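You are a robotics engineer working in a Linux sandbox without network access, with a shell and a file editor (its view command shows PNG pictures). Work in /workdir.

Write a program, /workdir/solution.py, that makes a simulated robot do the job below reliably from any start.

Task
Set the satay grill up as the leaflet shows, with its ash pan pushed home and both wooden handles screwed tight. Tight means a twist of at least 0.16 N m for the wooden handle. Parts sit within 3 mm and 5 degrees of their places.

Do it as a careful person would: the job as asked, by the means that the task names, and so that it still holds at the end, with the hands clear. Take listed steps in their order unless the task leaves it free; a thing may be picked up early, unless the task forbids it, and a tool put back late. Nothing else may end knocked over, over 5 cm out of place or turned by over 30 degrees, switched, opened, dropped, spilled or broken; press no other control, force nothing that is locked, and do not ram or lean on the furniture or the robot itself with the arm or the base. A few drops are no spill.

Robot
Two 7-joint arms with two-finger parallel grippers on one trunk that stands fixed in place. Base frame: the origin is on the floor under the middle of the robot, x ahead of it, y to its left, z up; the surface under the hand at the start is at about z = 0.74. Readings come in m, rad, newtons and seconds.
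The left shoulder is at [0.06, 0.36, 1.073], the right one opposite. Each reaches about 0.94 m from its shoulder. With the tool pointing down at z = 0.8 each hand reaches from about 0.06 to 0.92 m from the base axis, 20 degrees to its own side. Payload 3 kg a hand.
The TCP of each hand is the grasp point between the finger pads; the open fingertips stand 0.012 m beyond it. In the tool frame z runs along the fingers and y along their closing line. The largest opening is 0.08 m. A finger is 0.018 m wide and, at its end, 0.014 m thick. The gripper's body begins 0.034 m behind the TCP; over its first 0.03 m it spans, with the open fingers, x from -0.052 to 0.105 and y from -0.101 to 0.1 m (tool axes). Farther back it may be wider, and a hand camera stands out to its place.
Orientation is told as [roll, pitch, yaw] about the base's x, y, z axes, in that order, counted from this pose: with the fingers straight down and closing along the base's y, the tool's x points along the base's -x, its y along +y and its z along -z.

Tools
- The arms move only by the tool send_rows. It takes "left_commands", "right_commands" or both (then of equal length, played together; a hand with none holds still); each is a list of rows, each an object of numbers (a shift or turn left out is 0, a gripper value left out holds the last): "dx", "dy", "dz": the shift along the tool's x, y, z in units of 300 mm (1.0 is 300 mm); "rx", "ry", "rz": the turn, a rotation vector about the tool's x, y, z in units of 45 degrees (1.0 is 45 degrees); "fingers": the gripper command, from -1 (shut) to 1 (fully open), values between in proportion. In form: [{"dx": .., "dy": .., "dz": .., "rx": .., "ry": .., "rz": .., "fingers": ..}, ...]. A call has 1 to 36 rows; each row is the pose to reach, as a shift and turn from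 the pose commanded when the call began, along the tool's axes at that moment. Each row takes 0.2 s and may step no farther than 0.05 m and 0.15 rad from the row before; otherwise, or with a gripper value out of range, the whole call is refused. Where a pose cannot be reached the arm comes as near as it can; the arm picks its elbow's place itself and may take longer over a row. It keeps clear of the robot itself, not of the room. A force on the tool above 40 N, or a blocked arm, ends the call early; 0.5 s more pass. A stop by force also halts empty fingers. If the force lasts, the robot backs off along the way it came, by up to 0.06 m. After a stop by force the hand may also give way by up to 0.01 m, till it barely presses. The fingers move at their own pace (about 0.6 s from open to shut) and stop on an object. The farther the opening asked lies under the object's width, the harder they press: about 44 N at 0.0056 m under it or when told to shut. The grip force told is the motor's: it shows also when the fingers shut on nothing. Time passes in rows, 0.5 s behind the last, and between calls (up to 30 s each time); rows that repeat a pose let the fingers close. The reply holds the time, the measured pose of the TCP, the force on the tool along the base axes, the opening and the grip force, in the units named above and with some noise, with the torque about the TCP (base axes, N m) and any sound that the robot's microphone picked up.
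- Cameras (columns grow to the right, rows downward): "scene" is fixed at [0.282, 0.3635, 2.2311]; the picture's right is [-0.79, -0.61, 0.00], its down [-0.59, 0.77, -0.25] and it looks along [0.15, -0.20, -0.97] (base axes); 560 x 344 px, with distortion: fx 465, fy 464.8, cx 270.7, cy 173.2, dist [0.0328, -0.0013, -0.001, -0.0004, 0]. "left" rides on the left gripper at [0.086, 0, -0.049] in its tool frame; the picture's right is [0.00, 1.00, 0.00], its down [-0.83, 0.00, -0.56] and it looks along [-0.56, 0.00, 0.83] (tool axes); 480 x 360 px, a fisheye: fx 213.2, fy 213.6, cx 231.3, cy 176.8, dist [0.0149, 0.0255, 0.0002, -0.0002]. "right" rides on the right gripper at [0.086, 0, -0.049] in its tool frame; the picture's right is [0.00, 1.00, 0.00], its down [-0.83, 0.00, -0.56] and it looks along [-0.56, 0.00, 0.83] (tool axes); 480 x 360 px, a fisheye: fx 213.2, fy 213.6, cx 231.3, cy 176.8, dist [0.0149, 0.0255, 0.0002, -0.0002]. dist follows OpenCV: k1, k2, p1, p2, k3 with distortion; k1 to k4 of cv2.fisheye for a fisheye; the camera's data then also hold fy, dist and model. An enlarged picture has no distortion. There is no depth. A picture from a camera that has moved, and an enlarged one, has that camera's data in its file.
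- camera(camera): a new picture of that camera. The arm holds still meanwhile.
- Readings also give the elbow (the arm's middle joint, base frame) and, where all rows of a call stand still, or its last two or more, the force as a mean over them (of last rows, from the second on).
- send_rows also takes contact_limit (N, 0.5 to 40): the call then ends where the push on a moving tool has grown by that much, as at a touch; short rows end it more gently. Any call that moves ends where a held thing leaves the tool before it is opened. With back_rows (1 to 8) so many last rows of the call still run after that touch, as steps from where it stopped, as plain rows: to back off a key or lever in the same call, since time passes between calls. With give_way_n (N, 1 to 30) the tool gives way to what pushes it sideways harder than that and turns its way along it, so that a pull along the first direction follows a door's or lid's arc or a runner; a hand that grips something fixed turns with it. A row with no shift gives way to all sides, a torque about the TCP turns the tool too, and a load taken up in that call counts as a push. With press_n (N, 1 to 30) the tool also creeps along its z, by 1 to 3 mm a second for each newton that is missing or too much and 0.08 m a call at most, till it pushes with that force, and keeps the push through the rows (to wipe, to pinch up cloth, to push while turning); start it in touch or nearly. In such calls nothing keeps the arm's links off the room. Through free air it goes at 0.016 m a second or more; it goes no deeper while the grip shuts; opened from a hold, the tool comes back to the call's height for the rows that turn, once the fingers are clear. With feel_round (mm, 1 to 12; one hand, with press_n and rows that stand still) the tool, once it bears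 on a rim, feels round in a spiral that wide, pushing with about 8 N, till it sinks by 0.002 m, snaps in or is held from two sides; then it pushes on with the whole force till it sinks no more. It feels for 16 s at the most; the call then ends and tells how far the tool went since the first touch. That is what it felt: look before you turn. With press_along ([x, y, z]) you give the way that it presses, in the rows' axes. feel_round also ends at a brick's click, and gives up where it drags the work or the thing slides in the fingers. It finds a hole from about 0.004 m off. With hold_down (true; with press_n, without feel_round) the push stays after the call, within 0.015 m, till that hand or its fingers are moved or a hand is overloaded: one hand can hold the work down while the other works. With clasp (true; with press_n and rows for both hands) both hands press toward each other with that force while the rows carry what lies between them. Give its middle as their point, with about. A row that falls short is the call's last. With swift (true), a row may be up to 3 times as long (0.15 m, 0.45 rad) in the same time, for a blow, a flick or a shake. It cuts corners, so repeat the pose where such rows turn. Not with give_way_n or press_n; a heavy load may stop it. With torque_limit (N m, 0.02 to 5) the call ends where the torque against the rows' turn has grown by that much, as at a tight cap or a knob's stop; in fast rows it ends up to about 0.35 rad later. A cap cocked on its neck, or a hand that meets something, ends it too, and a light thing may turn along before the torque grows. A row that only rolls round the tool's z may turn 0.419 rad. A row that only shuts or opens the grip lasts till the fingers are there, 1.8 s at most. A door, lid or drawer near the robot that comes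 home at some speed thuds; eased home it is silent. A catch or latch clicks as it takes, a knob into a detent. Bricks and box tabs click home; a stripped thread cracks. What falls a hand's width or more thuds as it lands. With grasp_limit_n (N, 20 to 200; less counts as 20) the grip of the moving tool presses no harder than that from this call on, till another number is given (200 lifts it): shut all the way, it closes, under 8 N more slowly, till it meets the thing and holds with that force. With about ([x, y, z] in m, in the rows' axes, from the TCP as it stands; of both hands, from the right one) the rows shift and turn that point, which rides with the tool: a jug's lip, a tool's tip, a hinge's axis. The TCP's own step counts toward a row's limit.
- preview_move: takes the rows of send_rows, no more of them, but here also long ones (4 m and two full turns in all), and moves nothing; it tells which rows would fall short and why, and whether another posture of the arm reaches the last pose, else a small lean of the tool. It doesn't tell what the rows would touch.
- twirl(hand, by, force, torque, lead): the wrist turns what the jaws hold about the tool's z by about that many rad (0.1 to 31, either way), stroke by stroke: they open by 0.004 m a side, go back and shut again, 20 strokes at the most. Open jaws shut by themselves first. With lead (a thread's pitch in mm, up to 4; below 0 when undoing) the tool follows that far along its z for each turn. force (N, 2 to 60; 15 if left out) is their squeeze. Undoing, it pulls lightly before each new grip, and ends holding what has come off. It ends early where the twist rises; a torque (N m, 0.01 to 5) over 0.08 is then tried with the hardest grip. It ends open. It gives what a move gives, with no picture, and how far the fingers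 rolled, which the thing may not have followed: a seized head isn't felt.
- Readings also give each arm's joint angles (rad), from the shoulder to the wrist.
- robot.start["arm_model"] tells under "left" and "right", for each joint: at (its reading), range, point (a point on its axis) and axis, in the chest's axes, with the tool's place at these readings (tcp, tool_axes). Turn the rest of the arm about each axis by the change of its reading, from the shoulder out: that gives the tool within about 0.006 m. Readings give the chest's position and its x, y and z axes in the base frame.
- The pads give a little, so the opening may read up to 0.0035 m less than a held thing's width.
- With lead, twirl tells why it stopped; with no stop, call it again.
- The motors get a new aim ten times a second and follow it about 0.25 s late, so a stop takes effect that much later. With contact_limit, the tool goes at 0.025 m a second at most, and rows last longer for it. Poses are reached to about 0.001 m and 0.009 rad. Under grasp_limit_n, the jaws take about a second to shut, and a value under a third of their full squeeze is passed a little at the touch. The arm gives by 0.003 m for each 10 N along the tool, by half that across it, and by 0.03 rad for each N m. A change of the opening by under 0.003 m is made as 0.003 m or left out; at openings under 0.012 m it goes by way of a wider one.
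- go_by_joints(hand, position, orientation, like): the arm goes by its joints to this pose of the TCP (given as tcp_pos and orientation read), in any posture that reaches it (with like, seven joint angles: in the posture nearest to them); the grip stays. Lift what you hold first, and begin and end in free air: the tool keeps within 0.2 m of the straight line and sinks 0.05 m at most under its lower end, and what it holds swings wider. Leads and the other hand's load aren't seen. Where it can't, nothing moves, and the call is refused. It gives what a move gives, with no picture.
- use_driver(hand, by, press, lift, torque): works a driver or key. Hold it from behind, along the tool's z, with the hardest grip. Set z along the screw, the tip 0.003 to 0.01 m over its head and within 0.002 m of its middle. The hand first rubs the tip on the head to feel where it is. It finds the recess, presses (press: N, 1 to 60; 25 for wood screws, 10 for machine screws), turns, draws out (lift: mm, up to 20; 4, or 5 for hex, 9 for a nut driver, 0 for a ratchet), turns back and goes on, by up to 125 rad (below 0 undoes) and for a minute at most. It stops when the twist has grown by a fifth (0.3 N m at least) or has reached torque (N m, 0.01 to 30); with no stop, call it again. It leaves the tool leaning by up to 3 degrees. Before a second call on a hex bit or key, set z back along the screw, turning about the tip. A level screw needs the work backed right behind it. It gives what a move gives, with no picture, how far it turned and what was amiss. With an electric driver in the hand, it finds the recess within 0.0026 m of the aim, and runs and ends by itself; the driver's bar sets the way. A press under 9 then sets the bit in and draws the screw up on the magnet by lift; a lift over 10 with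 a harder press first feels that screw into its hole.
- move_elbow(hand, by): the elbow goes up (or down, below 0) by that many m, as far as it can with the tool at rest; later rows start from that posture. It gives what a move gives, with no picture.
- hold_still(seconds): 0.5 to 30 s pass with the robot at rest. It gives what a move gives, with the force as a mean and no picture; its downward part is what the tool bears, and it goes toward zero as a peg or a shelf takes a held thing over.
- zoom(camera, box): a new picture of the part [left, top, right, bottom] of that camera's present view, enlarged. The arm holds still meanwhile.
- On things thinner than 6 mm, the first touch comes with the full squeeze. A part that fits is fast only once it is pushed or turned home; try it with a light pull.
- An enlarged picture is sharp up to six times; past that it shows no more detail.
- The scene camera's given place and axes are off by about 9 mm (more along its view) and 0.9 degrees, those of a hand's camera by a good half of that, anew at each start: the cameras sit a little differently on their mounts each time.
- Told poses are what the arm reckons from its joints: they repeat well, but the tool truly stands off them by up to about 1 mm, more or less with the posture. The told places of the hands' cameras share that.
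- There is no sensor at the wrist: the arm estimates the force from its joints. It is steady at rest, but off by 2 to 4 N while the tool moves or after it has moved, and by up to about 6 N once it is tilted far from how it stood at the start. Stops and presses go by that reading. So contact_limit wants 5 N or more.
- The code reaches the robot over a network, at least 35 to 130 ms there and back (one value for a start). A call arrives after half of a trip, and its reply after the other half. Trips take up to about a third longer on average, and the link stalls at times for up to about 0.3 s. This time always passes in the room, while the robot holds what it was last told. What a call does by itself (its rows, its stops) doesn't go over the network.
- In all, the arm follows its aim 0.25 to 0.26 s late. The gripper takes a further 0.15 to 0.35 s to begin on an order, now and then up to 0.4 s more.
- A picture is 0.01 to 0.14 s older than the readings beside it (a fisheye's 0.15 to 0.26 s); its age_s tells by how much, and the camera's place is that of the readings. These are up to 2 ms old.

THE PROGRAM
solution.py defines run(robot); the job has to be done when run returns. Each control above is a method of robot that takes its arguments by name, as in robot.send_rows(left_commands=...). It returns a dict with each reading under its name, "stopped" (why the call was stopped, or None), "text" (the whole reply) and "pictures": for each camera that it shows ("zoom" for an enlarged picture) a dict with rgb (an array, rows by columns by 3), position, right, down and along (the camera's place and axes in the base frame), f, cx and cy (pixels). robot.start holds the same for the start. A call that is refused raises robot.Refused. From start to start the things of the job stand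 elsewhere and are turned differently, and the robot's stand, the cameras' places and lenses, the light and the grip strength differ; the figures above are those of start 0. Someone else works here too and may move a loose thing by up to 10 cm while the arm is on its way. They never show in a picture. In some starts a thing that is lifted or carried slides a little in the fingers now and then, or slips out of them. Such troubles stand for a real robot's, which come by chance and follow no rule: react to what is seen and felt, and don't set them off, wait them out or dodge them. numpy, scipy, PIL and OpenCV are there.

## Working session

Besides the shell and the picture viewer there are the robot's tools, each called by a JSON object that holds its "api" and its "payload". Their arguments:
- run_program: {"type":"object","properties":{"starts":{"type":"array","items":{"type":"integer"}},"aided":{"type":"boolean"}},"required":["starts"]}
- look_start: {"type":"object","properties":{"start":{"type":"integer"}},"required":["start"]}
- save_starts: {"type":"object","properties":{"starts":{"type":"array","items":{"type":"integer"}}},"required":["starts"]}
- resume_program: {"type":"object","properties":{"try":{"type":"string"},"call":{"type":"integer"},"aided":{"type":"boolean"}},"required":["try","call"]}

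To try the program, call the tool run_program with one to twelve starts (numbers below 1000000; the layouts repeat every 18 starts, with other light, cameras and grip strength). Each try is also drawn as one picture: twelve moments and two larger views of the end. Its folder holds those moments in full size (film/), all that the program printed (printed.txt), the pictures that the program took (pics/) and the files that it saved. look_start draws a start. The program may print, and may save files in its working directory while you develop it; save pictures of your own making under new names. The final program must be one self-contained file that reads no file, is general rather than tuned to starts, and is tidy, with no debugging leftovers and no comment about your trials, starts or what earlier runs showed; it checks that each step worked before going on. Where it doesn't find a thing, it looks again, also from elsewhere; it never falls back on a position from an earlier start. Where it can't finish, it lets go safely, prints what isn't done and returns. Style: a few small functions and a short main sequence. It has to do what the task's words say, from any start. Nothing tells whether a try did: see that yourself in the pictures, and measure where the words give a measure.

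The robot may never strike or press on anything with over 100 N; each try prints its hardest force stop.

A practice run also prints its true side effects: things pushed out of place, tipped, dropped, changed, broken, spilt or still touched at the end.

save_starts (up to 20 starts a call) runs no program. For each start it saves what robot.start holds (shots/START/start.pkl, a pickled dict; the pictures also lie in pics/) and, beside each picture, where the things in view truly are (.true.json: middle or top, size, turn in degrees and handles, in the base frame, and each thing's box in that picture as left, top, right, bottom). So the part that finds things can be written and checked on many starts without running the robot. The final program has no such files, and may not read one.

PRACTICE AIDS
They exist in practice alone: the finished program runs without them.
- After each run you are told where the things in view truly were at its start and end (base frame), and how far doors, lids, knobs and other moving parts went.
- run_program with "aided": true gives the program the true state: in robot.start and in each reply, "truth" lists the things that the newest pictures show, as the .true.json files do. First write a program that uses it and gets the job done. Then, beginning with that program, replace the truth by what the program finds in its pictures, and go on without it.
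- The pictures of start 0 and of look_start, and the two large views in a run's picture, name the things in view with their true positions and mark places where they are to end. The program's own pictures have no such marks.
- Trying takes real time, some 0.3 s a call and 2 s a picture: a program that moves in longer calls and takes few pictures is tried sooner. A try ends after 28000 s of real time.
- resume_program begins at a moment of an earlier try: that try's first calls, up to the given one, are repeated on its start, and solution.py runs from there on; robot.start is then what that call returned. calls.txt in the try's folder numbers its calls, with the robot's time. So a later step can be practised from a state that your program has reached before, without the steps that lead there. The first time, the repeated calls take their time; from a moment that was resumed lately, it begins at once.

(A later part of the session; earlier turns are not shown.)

View /workdir/pics/a.png

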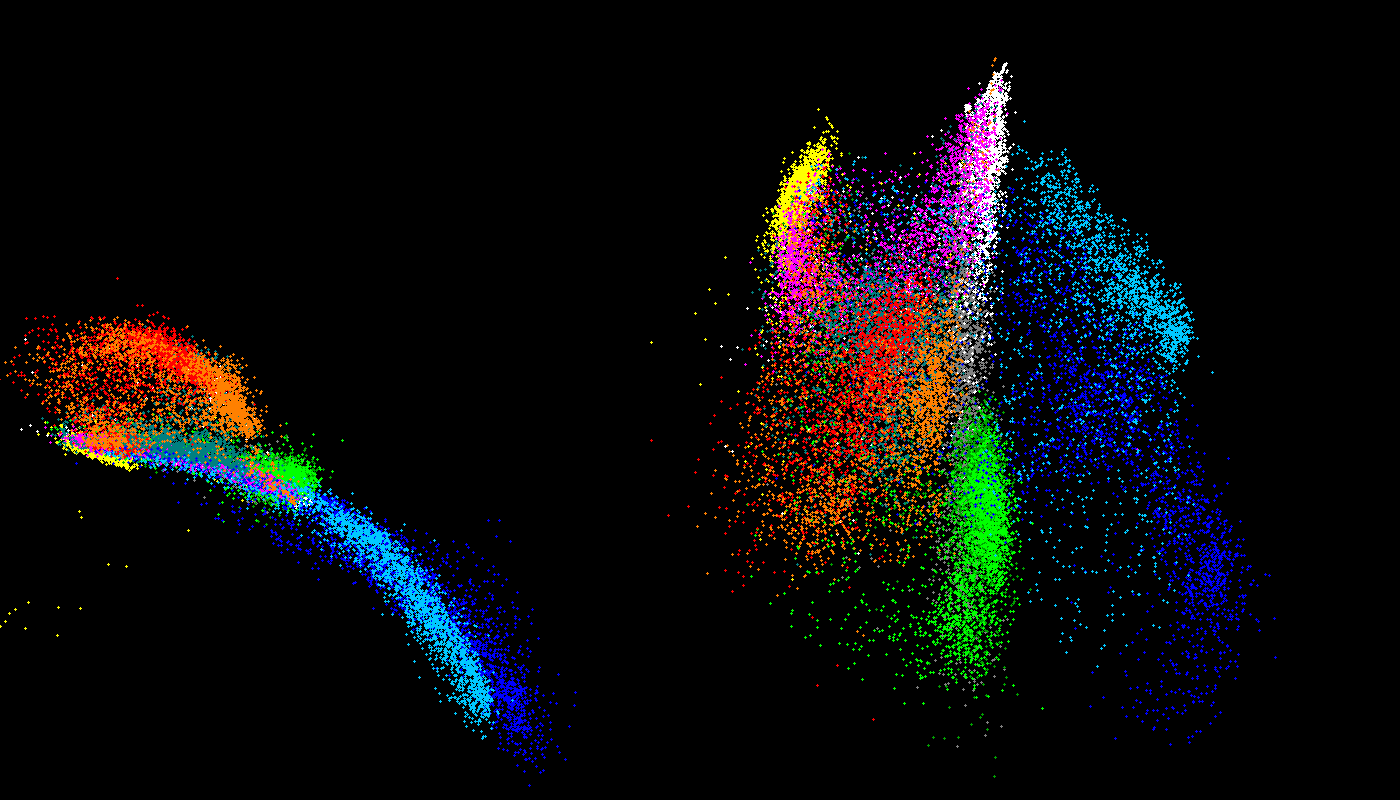

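```bash
cd /workdir && ls -la . src dev && wc -l src/* dev/* && cat src/a_geometry.py src/b_shapes.py
```

```text
.:
total 80
drwxr-xr-x  8 agent agent  4096 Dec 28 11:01 .
drwxr-xr-x 22 root  root   4096 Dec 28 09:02 ..
-rw-r--r--  1 agent agent  2091 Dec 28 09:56 body.py
drwxr-xr-x  2 agent agent  4096 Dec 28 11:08 dev
-rw-r--r--  1 agent agent  4332 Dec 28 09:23 lib0.py
-rw-r--r--  1 agent agent  5094 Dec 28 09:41 lib1.py
drwxr-xr-x  2 agent agent  4096 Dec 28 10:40 pics
drwxr-xr-x 30 agent agent  4096 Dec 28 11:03 runs
drwxr-xr-x 20 agent agent  4096 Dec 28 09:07 shots
-rw-r--r--  1 agent agent 23292 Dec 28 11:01 solution.py
drwxr-xr-x  2 agent agent  4096 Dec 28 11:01 src
drwxr-xr-x  3 agent agent  4096 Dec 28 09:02 start0
-rw-r--r--  1 agent agent   249 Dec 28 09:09 truthlib.py

dev:
total 72
drwxr-xr-x 2 agent agent 4096 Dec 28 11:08 .
drwxr-xr-x 8 agent agent 4096 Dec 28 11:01 ..
-rw-r--r-- 1 agent agent 1324 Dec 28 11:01 body_survey.py
-rw-r--r-- 1 agent agent 5358 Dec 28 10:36 dims.py
-rw-r--r-- 1 agent agent 1147 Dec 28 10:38 dims2.py
-rw-r--r-- 1 agent agent 3393 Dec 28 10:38 dims3.py
-rw-r--r-- 1 agent agent 2862 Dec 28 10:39 dims4.py
-rw-r--r-- 1 agent agent  224 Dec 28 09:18 he.npy
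-rw-r--r-- 1 agent agent  224 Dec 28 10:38 he2.npy
-rw-r--r-- 1 agent agent 2292 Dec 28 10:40 lay.py
-rw-r--r-- 1 agent agent 1423 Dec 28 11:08 load.py
-rw-r--r-- 1 agent agent 4051 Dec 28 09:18 m1.py
-rw-r--r-- 1 agent agent 1342 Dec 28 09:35 m2.py
-rw-r--r-- 1 agent agent  441 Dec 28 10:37 show0.py
-rw-r--r-- 1 agent agent 2383 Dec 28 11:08 t_col.py
-rw-r--r-- 1 agent agent 1361 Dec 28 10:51 t_ik.py
-rw-r--r-- 1 agent agent 2867 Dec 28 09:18 tri.py

src:
total 36
drwxr-xr-x 2 agent agent 4096 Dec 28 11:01 .
drwxr-xr-x 8 agent agent 4096 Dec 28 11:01 ..
-rw-r--r-- 1 agent agent 5745 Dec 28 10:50 a_geometry.py
-rw-r--r-- 1 agent agent 2963 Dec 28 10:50 b_shapes.py
-rw-r--r-- 1 agent agent 6396 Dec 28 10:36 c_vision.py
-rw-r--r-- 1 agent agent 6863 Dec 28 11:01 e_arms.py
  161 src/a_geometry.py
   57 src/b_shapes.py
  132 src/c_vision.py
  150 src/e_arms.py
   23 dev/body_survey.py
   71 dev/dims.py
   20 dev/dims2.py
   46 dev/dims3.py
   41 dev/dims4.py
    1 dev/he.npy
    1 dev/he2.npy
   29 dev/lay.py
   24 dev/load.py
   38 dev/m1.py
   14 dev/m2.py
    8 dev/show0.py
   29 dev/t_col.py
   20 dev/t_ik.py
   57 dev/tri.py
  922 total
"""Sets the satay grill up as its leaflet shows.

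Every part is known by its shape. The hand cameras find the parts and fit these shapes to
the edges in their pictures; a planner then picks a hand and a grasp that are in reach and
clear of everything else. Poses are 4x4 matrices in the base frame; lengths are in metres,
except in the shape tables, which are in millimetres.
"""
from functools import cache
from itertools import product

import cv2
import numpy as np
from numpy.linalg import inv, norm
from scipy.ndimage import gaussian_filter1d
from scipy.spatial import ConvexHull, cKDTree
from scipy.spatial.transform import Rotation

PI = np.pi
MM = 0.001
DEG = PI / 180


class Trouble(Exception):
    """A step did not go as planned."""


# ---------------------------------------------------------------- poses and shapes

def shift(x=0.0, y=0.0, z=0.0):
    pose = np.eye(4)
    pose[:3, 3] = x, y, z
    return pose


def turn(x=0.0, y=0.0, z=0.0):
    pose = np.eye(4)
    pose[:3, :3] = Rotation.from_rotvec([x, y, z]).as_matrix()
    return pose


def flat(x, y, z, yaw):
    return shift(x, y, z) @ turn(z=yaw)


def nudge(twist):
    return shift(*twist[:3]) @ turn(*twist[3:])


def twist_of(pose):
    return np.r_[pose[:3, 3], Rotation.from_matrix(pose[:3, :3]).as_rotvec()]


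def yaw_of(pose):
    return np.arctan2(pose[1, 0], pose[0, 0])


def apply(pose, points):
    return points @ pose[..., :3, :3].swapaxes(-1, -2) + pose[..., None, :3, 3]


def dot(a, b):
    return (a * b).sum(-1, keepdims=True)


def unit(vectors):
    return vectors / (norm(vectors, axis=-1, keepdims=True) + 1e-9)


def gap(a, b):
    """The distance and the angle between two poses."""
    twist = twist_of(inv(a) @ b)
    return norm(twist[:3]), norm(twist[3:])


def between(a, b, count):
    """Poses at even steps on the straight way from a to b, with b as the last."""
    twist = twist_of(inv(a) @ b)
    return [a @ nudge(twist * i / count) for i in range(1, count + 1)]


def box(xs, ys, zs):
    return np.array(list(product(xs, ys, zs)), float)


def prism(xs, outline):
    return np.array([(x, y, z) for x in xs for y, z in outline], float)


def lathe(*profile, sides=range(32)):
    angles = np.array(sides) * PI / 16
    return np.array([(r * np.cos(a), r * np.sin(a), z) for r, z in profile for a in angles])


def tube(*section):
    return [lathe(*section, sides=(i, i + 1)) for i in range(32)]


def mirrored(*solids, signs=(-1, 1, 1)):
    return [*solids, *(solid * signs for solid in solids)]


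class Shape:
    """Convex solids, with sample points along their edges and all over their faces."""

    def __init__(self, solids, step=4):
        self.solids = [solid * MM for solid in solids]
        hulls = [ConvexHull(solid) for solid in self.solids]
        planes = [np.unique(hull.equations.round(7), axis=0) for hull in hulls]
        self.planes = np.vstack(planes)
        self.firsts = np.cumsum([0] + [len(p) for p in planes[:-1]])
        edges = np.array([edge for hull in hulls for edge in self.edges(hull, step * MM)])
        points, _, one, two = edges.transpose(1, 0, 2)
        bare = np.ones(len(edges), bool)
        for a, b in ((one, two), (two, one)):
            inward = a * (a * b).sum(1, keepdims=True) - b
            inward /= norm(inward, axis=1, keepdims=True)
            bare &= self.distance(points + 0.2 * MM * (inward + a / 2)) > 0
        self.points, self.tangents, self.one, self.two = edges[bare].transpose(1, 0, 2)
        skin = np.vstack([self.points] + [self.skin(hull) for hull in hulls])
        self.cloud = skin[np.unique((skin / (6 * MM)).round(), axis=0, return_index=True)[1]]

    @staticmethod
    def edges(hull, step):
        normals = hull.equations[:, :3]
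        for i, j in ((i, j) for i, others in enumerate(hull.neighbors) for j in others if i < j):
            if normals[i] @ normals[j] < 0.9999:
                a, b = hull.points[np.intersect1d(hull.simplices[i], hull.simplices[j])]
                count = max(1, round(norm(b - a) / step))
                for t in (np.arange(count) + 0.5) / count:
                    yield a + t * (b - a), (b - a) / norm(b - a), normals[i], normals[j]

    @staticmethod
    def skin(hull):
        points = [hull.points]
        for corners in hull.points[hull.simplices]:
            count = int(norm(corners - corners[[1, 2, 0]], axis=1).max() / (6 * MM)) + 1
            i, j = np.triu_indices(count + 1)
            points.append(np.c_[i, j - i, count - j] @ corners / count)
        return np.vstack(points)

    def distance(self, points):
        """How far at least each point lies outside the shape (below 0: inside)."""
        heights = points @ self.planes[:, :3].T + self.planes[:, 3]
        return np.maximum.reduceat(heights, self.firsts, axis=1).min(1)

    def hides(self, points, eye, margin=0.0):
        """Whether the shape, grown by the margin, lies between each point and the eye."""
        here = points @ self.planes[:, :3].T + self.planes[:, 3] - margin
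        rate = (eye - points) @ self.planes[:, :3].T + 1e-12
        enter = np.maximum.reduceat(np.where(rate < 0, -here / rate, 0), self.firsts, axis=1)
        leave = np.minimum.reduceat(np.where(rate > 0, -here / rate, 1), self.firsts, axis=1)
        return (np.maximum(enter, 0) < np.minimum(leave, 1)).any(1)

    def outline(self, eye):
        """The indices of the edge points that show from the eye."""
        one, two = (((eye - self.points) * n).sum(1) > 0 for n in (self.one, self.two))
        sharp = (self.one * self.two).sum(1) < 0.8
        shown = np.flatnonzero((one != two) | (one & sharp))
        lifted = self.points + 0.1 * MM * (self.one + self.two)
        return shown[~self.hides(lifted[shown], eye)]


# ---------------------------------------------------------------- the parts and the hand

def tooth(a, b):
    return prism((137, 140), [(a, 105), (a, 113), (a + 3, 117), (b - 3, 117), (b, 113), (b, 105)])


# x runs along the grill, y from the ash pan's slot to the clips of the wind shield.
GRILL = Shape([
    box((-140, 140), (-52, 52), (30.3, 33.5)),
    box((-137, 137), (49, 52), (33.5, 105)),
    box((-92, 92), (-52, -49), (56.3, 105)),
    *mirrored(
        box((92, 137), (-52, -49), (33.5, 105)),
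        box((137, 140), (-52, 52), (33.5, 105)),
        tooth(-52, -36), tooth(-24, 24), tooth(36, 52),
        box((92, 95), (-49, 49), (33.5, 60.7)),
        box((129.5, 137), (-49, 49), (60, 64)),
        box((140, 212), (-14, 14), (76.5, 80)),
        lathe((4, 80), (4, 92.8), (3, 94), sides=range(0, 32, 2)) + (197, 0, 0),
        box((118, 136), (37, 50.7), (0, 30.3)),
        box((118, 136), (-50.7, -37), (0, 30.3)),
        prism((108, 130), [(57.7, 64), (60.4, 64), (60.4, 106), (57.7, 96)])),
    box((118, 140), (-60, -52), (54.2, 57.4)),
    lathe((31.1, 54.2), (31.1, 57.4)) + (138, -88, 0),
    *(wall + (138, -88, 0) for wall in tube((27, 57.4), (28.3, 72), (31.1, 72), (31.1, 57.4)))])
PAN = Shape([
    box((-98, 98), (-3, 0), (0, 24)),
    box((-14, 14), (-28.5, -3), (2, 21.5)),
    box((-89, 89), (0, 94), (0, 2)),
    box((-89, 89), (91.5, 94), (2, 17)),
    *mirrored(box((86.5, 89), (0, 91.5), (2, 17)))])
GRATE = Shape([
    box((-134, 134), (-46.5, 46.5), (0, 4)),
    box((-3.5, 3.5), (-24, 24), (4, 33)),
    *mirrored(box((25, 116), (16.5, 20.5), (4, 7)), box((25, 116), (-20.5, -16.5), (4, 7)))])
LOG = Shape([prism((-50, 50), [(-9.8, 0), (9.8, 0), (19.6, 17), (9.8, 34), (-9.8, 34), (-19.6, 17)])], 3)
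BAR = Shape([box((-143, 143), (-4.8, 4.8), (4.2, 13.8)), *mirrored(box((143, 153), (-8.6, 8.6), (0.4, 17.6)))])
SHIELD = Shape([box((-125, 125), (-1.8, 1.8), (0, 79.5))])
BLOCK = Shape(mirrored(box((-80, 80), (3.5, 22), (0, 25)), signs=(1, -1, 1)))
POT = Shape([lathe((26, 0), (26, 43)), *tube((23, 43), (23, 48), (26, 48), (26, 43))])
LID = Shape([lathe((19, 0), (21, 7)), lathe((26.3, 7), (26.3, 10)), lathe((7.9, 10), (7.9, 28), (6, 30))], 3)
HANDLE = Shape([lathe((12, 0), (12, 18)), lathe((12, 18), (16, 24), (16, 46), (12.7, 52))], 2)


@cache
def hand_shape(opening):
    """The hand in the tool's frame, for an opening in whole millimetres."""
    y = opening / 2
    finger = [box((-9.5, 9.5), (y, y + 15), (-7, 12)),
              np.vstack([box((-9.5, 9.5), (y + 8, y + 15), (-7,)), box((-11, 11), (y + 15, y + 26), (-23, -34))])]
    return Shape([
        *mirrored(*finger, signs=(1, -1, 1)),
        np.vstack([box((-20, 20), (-104, 104), (-33,)), box((-32, 32), (-104, 104), (-125,))]),
        box((-55, -28), (-18, 18), (-83, -44)),
        prism((-17, 17), [(25, -85), (25, -98), (92, -84), (110, -69), (95, -45)])[:, [1, 0, 2]],
        lathe((50, -100), (50, -300), sides=range(0, 32, 4))], 8)
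```

```bash
cd /workdir && cat src/c_vision.py src/e_arms.py dev/load.py dev/body_survey.py
```

```text
# ---------------------------------------------------------------- pictures

class View:
    """A picture, the pose of its camera, and the things that may hide others in it."""

    def __init__(self, picture, hand=None, blocks=()):
        self.picture, self.hand, self.blocks = picture, hand, list(blocks)
        self.told = camera_pose(picture)
        self.fix = np.eye(4)
        self.image = cv2.GaussianBlur(np.log(picture["rgb"].astype(np.float32) + 25), (0, 0), 0.7)
        self.grain = np.median(norm(self.image[:, 2:] - self.image[:, :-2], axis=2))

    @property
    def pose(self):
        return self.told @ self.fix

    def pixels(self, points):
        return project(self.picture, points)

    def inside(self, pixels, border=3):
        height, width = self.image.shape[:2]
        return ((pixels > border) & (pixels < (width - border, height - border))).all(-1)

    def sample(self, image, pixels):
        pixels = pixels.astype(np.float32)
        return cv2.remap(image, pixels, None, cv2.INTER_LINEAR, borderMode=cv2.BORDER_REPLICATE)

    def hidden(self, points, blocks, margin):
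        """Whether each point (camera frame) lies behind the hands or the given things."""
        result = np.zeros(len(points), bool)
        for shape, pose in self.blocks + list(blocks):
            into = inv(pose) @ self.pose
            result |= shape.hides(apply(into, points), into[:3, 3], margin)
        return result


def camera_pose(picture):
    pose = shift(*picture["position"])
    axes = np.c_[picture["right"], picture["down"], picture["along"]]
    pose[:3, :3] = Rotation.from_matrix(axes).as_matrix()
    return pose


def project(picture, points):
    """The pixels of points that are given in the camera's frame."""
    side, depth = points[..., :2], points[..., 2:]
    if picture.get("model") == "fisheye":
        radius = norm(side, axis=-1, keepdims=True) + 1e-9
        angle = np.arctan2(radius, depth)
        bent = 1 + sum(k * angle ** (2 * i + 2) for i, k in enumerate(picture["dist"]))
        side = side / radius * angle * bent
    else:
        side = side / np.maximum(depth, 1e-6)
    return side * (picture["f"], picture.get("fy", picture["f"])) + (picture["cx"], picture["cy"])


def edge_profiles(shape, view, placing, x, blocks, reach):
    """For each edge point that shows: the edge strength across it, pixel by pixel, and how
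    many pixels it moves across per unit of each unknown."""
    pose = placing(x, view)
    shown = shape.outline(inv(pose)[:3, 3])
    shown = shown[view.inside(view.pixels(apply(pose, shape.points[shown])))]
    shown = shown[~view.hidden(apply(pose, shape.points[shown]), blocks, 1 * MM)]
    if not len(shown):
        return np.zeros((0, 2 * reach + 1)), np.zeros((0, len(x)))
    points = shape.points[shown]
    pixels = view.pixels(apply(pose, points))
    along = view.pixels(apply(pose, points + 0.1 * MM * shape.tangents[shown])) - pixels
    along /= norm(along, axis=1, keepdims=True) + 1e-9
    across = along[:, ::-1] * (1, -1)
    slopes = [((view.pixels(apply(placing(x + step, view), points)) - pixels) * across).sum(1) / 0.01
              for step in np.eye(len(x)) * 0.01]
    line = pixels[:, None] + np.arange(-reach - 1, reach + 2)[:, None] * across[:, None]
    colours = sum(view.sample(view.image, line + k * along[:, None]) for k in (-2, 0, 2)) / 3
    return norm(colours[:, 2:] - colours[:, :-2], axis=2) / (view.grain + 0.005), np.array(slopes).T


def edge_peaks(strength):
    """Keeps the local maxima alone, each rated from 0 to 1, and tells their sub-pixel offsets."""
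    left, right = np.roll(strength, 1, 1), np.roll(strength, -1, 1)
    peak = (strength > left) & (strength >= right)
    peak[:, [0, -1]] = False
    offsets = np.where(peak, (right - left) / (2 * (2 * strength - left - right) + 1e-9), 0)
    return peak * strength ** 2 / (strength ** 2 + 16), offsets


def search_edges(peaks, slopes):
    """A shrinking random search for the change of the unknowns that meets the most edges."""
    random, size, reach = np.random.default_rng(0), slopes.shape[1], peaks.shape[1] // 2
    mean, spread = np.zeros(size), np.eye(size)
    rows = np.arange(len(peaks))
    for _ in range(10):
        width = np.sqrt(((slopes @ spread) * slopes).sum(1).mean())
        smooth = gaussian_filter1d(peaks, max(0.7, width / 6), axis=1, mode="constant")
        tries = np.vstack([mean, random.multivariate_normal(mean, spread, 500)])
        columns = np.clip((tries @ slopes.T).round().astype(int) + reach, 0, 2 * reach)
        best = tries[np.argsort(-smooth[rows, columns].mean(1))[:25]]
        mean, spread = best[:8].mean(0), 0.7 * np.cov(best.T) + 0.2 * spread
    return mean


def fit(shape, views, placing, size, blocks=(), search=True):
    """Fits a shape to the edges in the views. placing(x, view) is the shape's pose in the
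    camera's frame for unknowns x, each expected within about 1. Gives x and the share of
    the shape's edges that were found."""
    x, share = np.zeros(size), 0.0
    for reach, width in [(60, None)] * search + [(6, 2.0), (5, 1.2), (4, 0.8), (4, 0.8)]:
        found = [edge_profiles(shape, view, placing, x, blocks, reach) for view in views]
        strength, slopes = (np.vstack(items) for items in zip(*found))
        if len(strength) < 12:
            return x, 0.0
        peaks, offsets = edge_peaks(strength)
        if width is None:
            few = slice(None, None, 1 + len(peaks) // 1200)
            x = search_edges(peaks[few], slopes[few])
            continue
        offsets, change = offsets + np.arange(-reach, reach + 1), np.zeros(size)
        for _ in range(6):
            weights = peaks * np.exp(-0.5 * ((offsets - (slopes @ change)[:, None]) / width) ** 2)
            normal = slopes.T @ (slopes * weights.sum(1)[:, None]) + 4 * np.eye(size)
            change = np.linalg.solve(normal, slopes.T @ (weights * offsets).sum(1) - 4 * x)
        x, share = x + change, (weights.max(1) > 0.25).mean()
    return x, share


def fit_pose(shape, pose, views, spread, blocks=()):
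    """Fits a pose that may be off by about the spread (mm and degrees, in its own axes)."""
    free = np.diag(np.multiply(spread, [MM] * 3 + [DEG] * 3))[np.array(spread) > 0]
    x, share = fit(shape, views, lambda x, view: inv(view.pose) @ pose @ nudge(x @ free), len(free), blocks)
    return pose @ nudge(x @ free), share


# ---------------------------------------------------------------- arms

DOWN = turn(y=PI)
CAMERA = shift(0.086, 0, -0.049) @ turn(y=-0.597) @ turn(z=PI / 2)
SHOULDER = np.array([0.06, 0.36, 1.073])
UPPER_ARM, FOREARM, WRIST_OFFSET, WRIST_TO_TCP = 0.3266, 0.3928, 0.088, 0.207
HAND_BALLS = np.array([(0, -60, -70), (0, 60, -70), (60, 0, -70), (0, 0, -140), (0, 0, -200), (0, 0, -260)]) * MM
BALL_RADIUS = 0.058


def angle_about(axis, a, b):
    return np.arctan2(dot(np.cross(a, b), axis), dot(a, b))


class Posture:
    """How an arm stands at each of many tool poses, with its elbow on top: its joints, balls
    that cover it, and its slack (under 0: out of reach; 1: at ease)."""

    def __init__(self, side, tools):
        shoulder, along = SHOULDER * (1, side, 1), tools[..., :3, 2]
        flange = tools[..., :3, 3] - WRIST_TO_TCP * along - shoulder
        forearm, up = unit(flange), np.array([0, 0, 1])
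        for _ in range(12):
            out = unit(forearm - dot(forearm, along) * along)
            wrist = flange - WRIST_OFFSET * out
            span, ahead = norm(wrist, axis=-1, keepdims=True), unit(wrist * (1, 1, 0))
            rise = np.arcsin(wrist[..., 2:] / span)
            at_shoulder, at_wrist = (np.arccos(np.clip((a * a + span * span - b * b) / (2 * a * span), -1, 1))
                                     for a, b in ((UPPER_ARM, FOREARM), (FOREARM, UPPER_ARM)))
            pitch = rise - at_wrist - 0.212
            forearm = unit(forearm + np.cos(pitch) * ahead + np.sin(pitch) * up)
        unsettled = norm(out - unit(forearm - dot(forearm, along) * along), axis=-1, keepdims=True)
        roll = angle_about(forearm, forearm[..., 2:] * forearm - up, along - dot(along, forearm) * forearm)
        bend = np.arccos(np.clip(dot(forearm, along), -1, 1))
        twist = (side * angle_about(-along, out, -tools[..., :3, 0]) + 1.25 * PI) % (2 * PI) - PI
        self.joints = np.concatenate([
            -side * np.arctan2(ahead[..., 1:2], ahead[..., :1]), 1.315 - rise - at_shoulder, 0 * span,
            0.467 + at_shoulder + at_wrist, -side * roll, bend, twist - PI / 4], -1)
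        self.slack = np.concatenate([
            (0.706 - span) / 0.03, (pitch + 1.5) / 0.2, (2.2 - abs(roll)) / 0.6, (bend - 0.3) / 0.3,
            (2.7 - abs(twist)) / 0.6, 2 - 200 * unsettled], -1).min(-1).clip(max=1)
        elbow = UPPER_ARM * (np.cos(rise + at_shoulder) * ahead + np.sin(rise + at_shoulder) * up)
        links = np.stack([shoulder + elbow + t * (wrist - elbow) for t in np.linspace(0, 1, 7)], -2)
        self.balls = np.concatenate([links, apply(tools, HAND_BALLS)], -2)

    def apart(self, balls):
        """How far the arm stays from the balls of the other one."""
        return norm(self.balls[..., None, :] - balls[..., None, :, :], axis=-1).min((-1, -2)) - 2 * BALL_RADIUS


def straight(a, b, step=0.035):
    distance, angle = gap(a, b)
    return between(a, b, int(max(distance / step, angle / 0.11)) + 1)


def sweep(a, b, long_way=False):
    """Poses on the straight way from a to b that turn about the vertical and lean evenly."""
    ends = []
    for pose in (a, b):
        w, x, y, z = Rotation.from_matrix((pose @ DOWN)[:3, :3]).as_quat(scalar_first=True)
        yaw = 2 * np.arctan2(z, w)
        ends.append(np.r_[pose[:3, 3], yaw, twist_of(turn(z=-yaw) @ pose @ DOWN)[3:5]])
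    change = ends[1] - ends[0]
    change[3] = (change[3] + PI) % (2 * PI) - PI
    change[3] -= long_way * np.sign(change[3]) * 2 * PI
    count = int(max(norm(change[:3]) / 0.035, norm(change[3:]) / 0.11)) + 1
    steps = (ends[0] + change * i / count for i in range(1, count + 1))
    return [flat(*step[:4]) @ turn(*step[4:]) @ DOWN for step in steps]


def row(move):
    twist = twist_of(move) / ([0.3] * 3 + [PI / 4] * 3)
    return dict(zip(("dx", "dy", "dz", "rx", "ry", "rz"), map(float, twist)))


class Link:
    """The robot's controls, with its newest readings."""

    def __init__(self, robot):
        self.robot, self.readings = robot, dict(robot.start)

    def call(self, control, **arguments):
        try:
            reply = getattr(self.robot, control)(**arguments)
        except self.robot.Refused as refusal:
            raise Trouble(f"the robot refused {control}: {refusal}") from None
        self.readings.update(reply)
        return reply

    def drive(self, paths, opening=None, **options):
        """Leads each arm through its poses. Tells why the move was stopped, if it was."""
        fingers = {} if opening is None else {"fingers": opening / 0.04 - 1}
        paths = {arm: [*path, path[-1]] for arm, path in paths.items()}
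        for first in range(0, max(map(len, paths.values())), 36):
            commands = {f"{arm.name}_commands": [row(inv(arm.pose) @ pose) | fingers for pose in path[first:first + 36]]
                        for arm, path in paths.items()}
            stopped = self.call("send_rows", **commands, **options)["stopped"]
            if stopped:
                return stopped
        return None


class Arm:
    """One arm with its gripper and its camera."""

    def __init__(self, link, name, side):
        self.link, self.name, self.side = link, name, side
        self.lens = link.readings["pictures"][name]
        self.mount_error = np.eye(4)
        self.load = None

    def reading(self, key):
        return self.link.readings[f"{self.name}_{key}"]

    @property
    def pose(self):
        pose = shift(*self.reading("tcp_pos"))
        pose[:3, :3] = Rotation.from_euler("xyz", self.reading("orientation")).as_matrix()
        return pose @ DOWN

    @property
    def hand(self):
        return hand_shape(2 * round(self.reading("opening") / (2 * MM)))

    def posture(self, tools):
        return Posture(self.side, np.asarray(tools))

    def follow(self, path, opening=None, **options):
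        stopped = self.link.drive({self: path}, opening, **options)
        distance, angle = gap(self.pose, path[-1])
        if stopped or distance > 0.012 or angle > 0.06:
            raise Trouble(f"the {self.name} hand did not get where it was sent ({stopped})")

    def settle(self, target):
        """Goes straight to a near pose and takes out what is left of the error."""
        for _ in range(3):
            self.follow(straight(self.pose, target, 0.015))
            distance, angle = gap(self.pose, target)
            if distance < 0.6 * MM and angle < 0.35 * DEG:
                return

    def feel(self, target, limit=10):
        """Goes slowly toward a pose till it is there or touches; tells how far it fell short."""
        self.link.drive({self: straight(self.pose, target, 0.004)}, contact_limit=limit)
        return gap(self.pose, target)[0]

    def grip(self, opening):
        self.link.call("send_rows", **{f"{self.name}_commands": [{"fingers": opening / 0.04 - 1}]})
        return self.reading("opening")
import sys,pickle,time,glob; sys.path.insert(0,'/workdir')
def source(parts='abcdefgh'): return ''.join(open(f).read() for f in sorted(glob.glob('/workdir/src/[%s]_*.py'%parts)))
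def survey(s): return pickle.load(open(f'/workdir/runs/012_start{s}/survey.pkl' if s<9 else f'/workdir/runs/013_start{s+18}/survey.pkl','rb'))
from PIL import Image
def sheet(ims,name,cols=3,rot=True):
    import numpy as np
    ims=[i[::-1,::-1] if rot else i for i in ims]
    h=max(i.shape[0] for i in ims); w=max(i.shape[1] for i in ims)
    ims=[np.pad(i,((0,h-i.shape[0]),(0,w-i.shape[1]),(0,0))) for i in ims]
    while len(ims)%cols: ims.append(np.zeros_like(ims[0]))
    Image.fromarray(np.vstack([np.hstack(ims[i:i+cols]) for i in range(0,len(ims),cols)])).save(name)
def true_pose(t):
    n=t['name'].split()[-1]; P=flat(*t['centre'][:2],t['foot_top_z'][0],t['yaw']*DEG)
    if n=='grill': return n,GRILL,P@shift(y=0.0295)
    if n=='pan': return n,PAN,P@shift(y=-0.033)
    if n=='handle': return n,HANDLE,(flat(*t['centre'],t['yaw']*DEG)@turn(y=-PI/2) if t['tilt']>45 else flat(*t['centre'],0))@shift(z=-0.0265)
    if n=='block': return n,BLOCK,P@turn(z=PI/2)
    S=dict(grate=GRATE,log=LOG,bar=BAR,shield=SHIELD,pot=POT,lid=LID).get(n)
    return n,S,P
def all_truth(D):
    T={}
    for v in D:
        for t in v.get('truth') or []: T[(t['name'],tuple(t['centre']))]=t
    return [x for x in map(true_pose,T.values()) if x[1]]

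import pickle
def run(robot):
    link=Link(robot); arms=[Arm(link,'left',1),Arm(link,'right',-1)]; out=[]
    def go(arm,T):
        for lw in (False,True):
            p=sweep(arm.pose,T,lw); P=arm.posture(p); q=np.r_[arm.posture([arm.pose]).joints[:,6],P.joints[:,6]]
            if P.slack.min()>0 and abs(np.diff(q)).max()<0.6: arm.follow(p); return
        raise Trouble('no way %s'%T)
    def snap(arm,tag):
        r=link.call('camera',camera=arm.name); out.append(dict(tag=tag,hand=arm.name,pic=r['pictures'][arm.name],tool=arm.pose,opening=arm.reading('opening'),truth=r.get('truth'),q=arm.reading('joint angles'),other=arms[arm is arms[0]].pose))
    park=lambda a: flat(0.40,0.05+a.side*0.5,1.08,-a.side*0.95)@DOWN@turn(y=-0.35)
    for a in arms: go(a,park(a))
    for a in arms:
        s=a.side; snap(a,'park')
        for k,(x,y,z,yaw) in enumerate([(0.5,0.52,1.08,0),(0.73,0.42,1.05,-90),(0.73,0.06,1.03,-180),(0.62,-0.08,1.03,55),(0.52,0.12,1.05,0)]):
            go(a,flat(x,s*y+0.03,z,s*yaw*DEG)@DOWN); snap(a,k)
        if s==1:
            r=link.call('zoom',camera='left',box=[120,190,360,359]); out.append(dict(tag='leaflet',pic=r['pictures']['zoom']))
        else:
            link.call('hold_still',seconds=0.5); snap(a,'again')
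        go(a,park(a))
    pickle.dump(out,open('survey.pkl','wb'))
```

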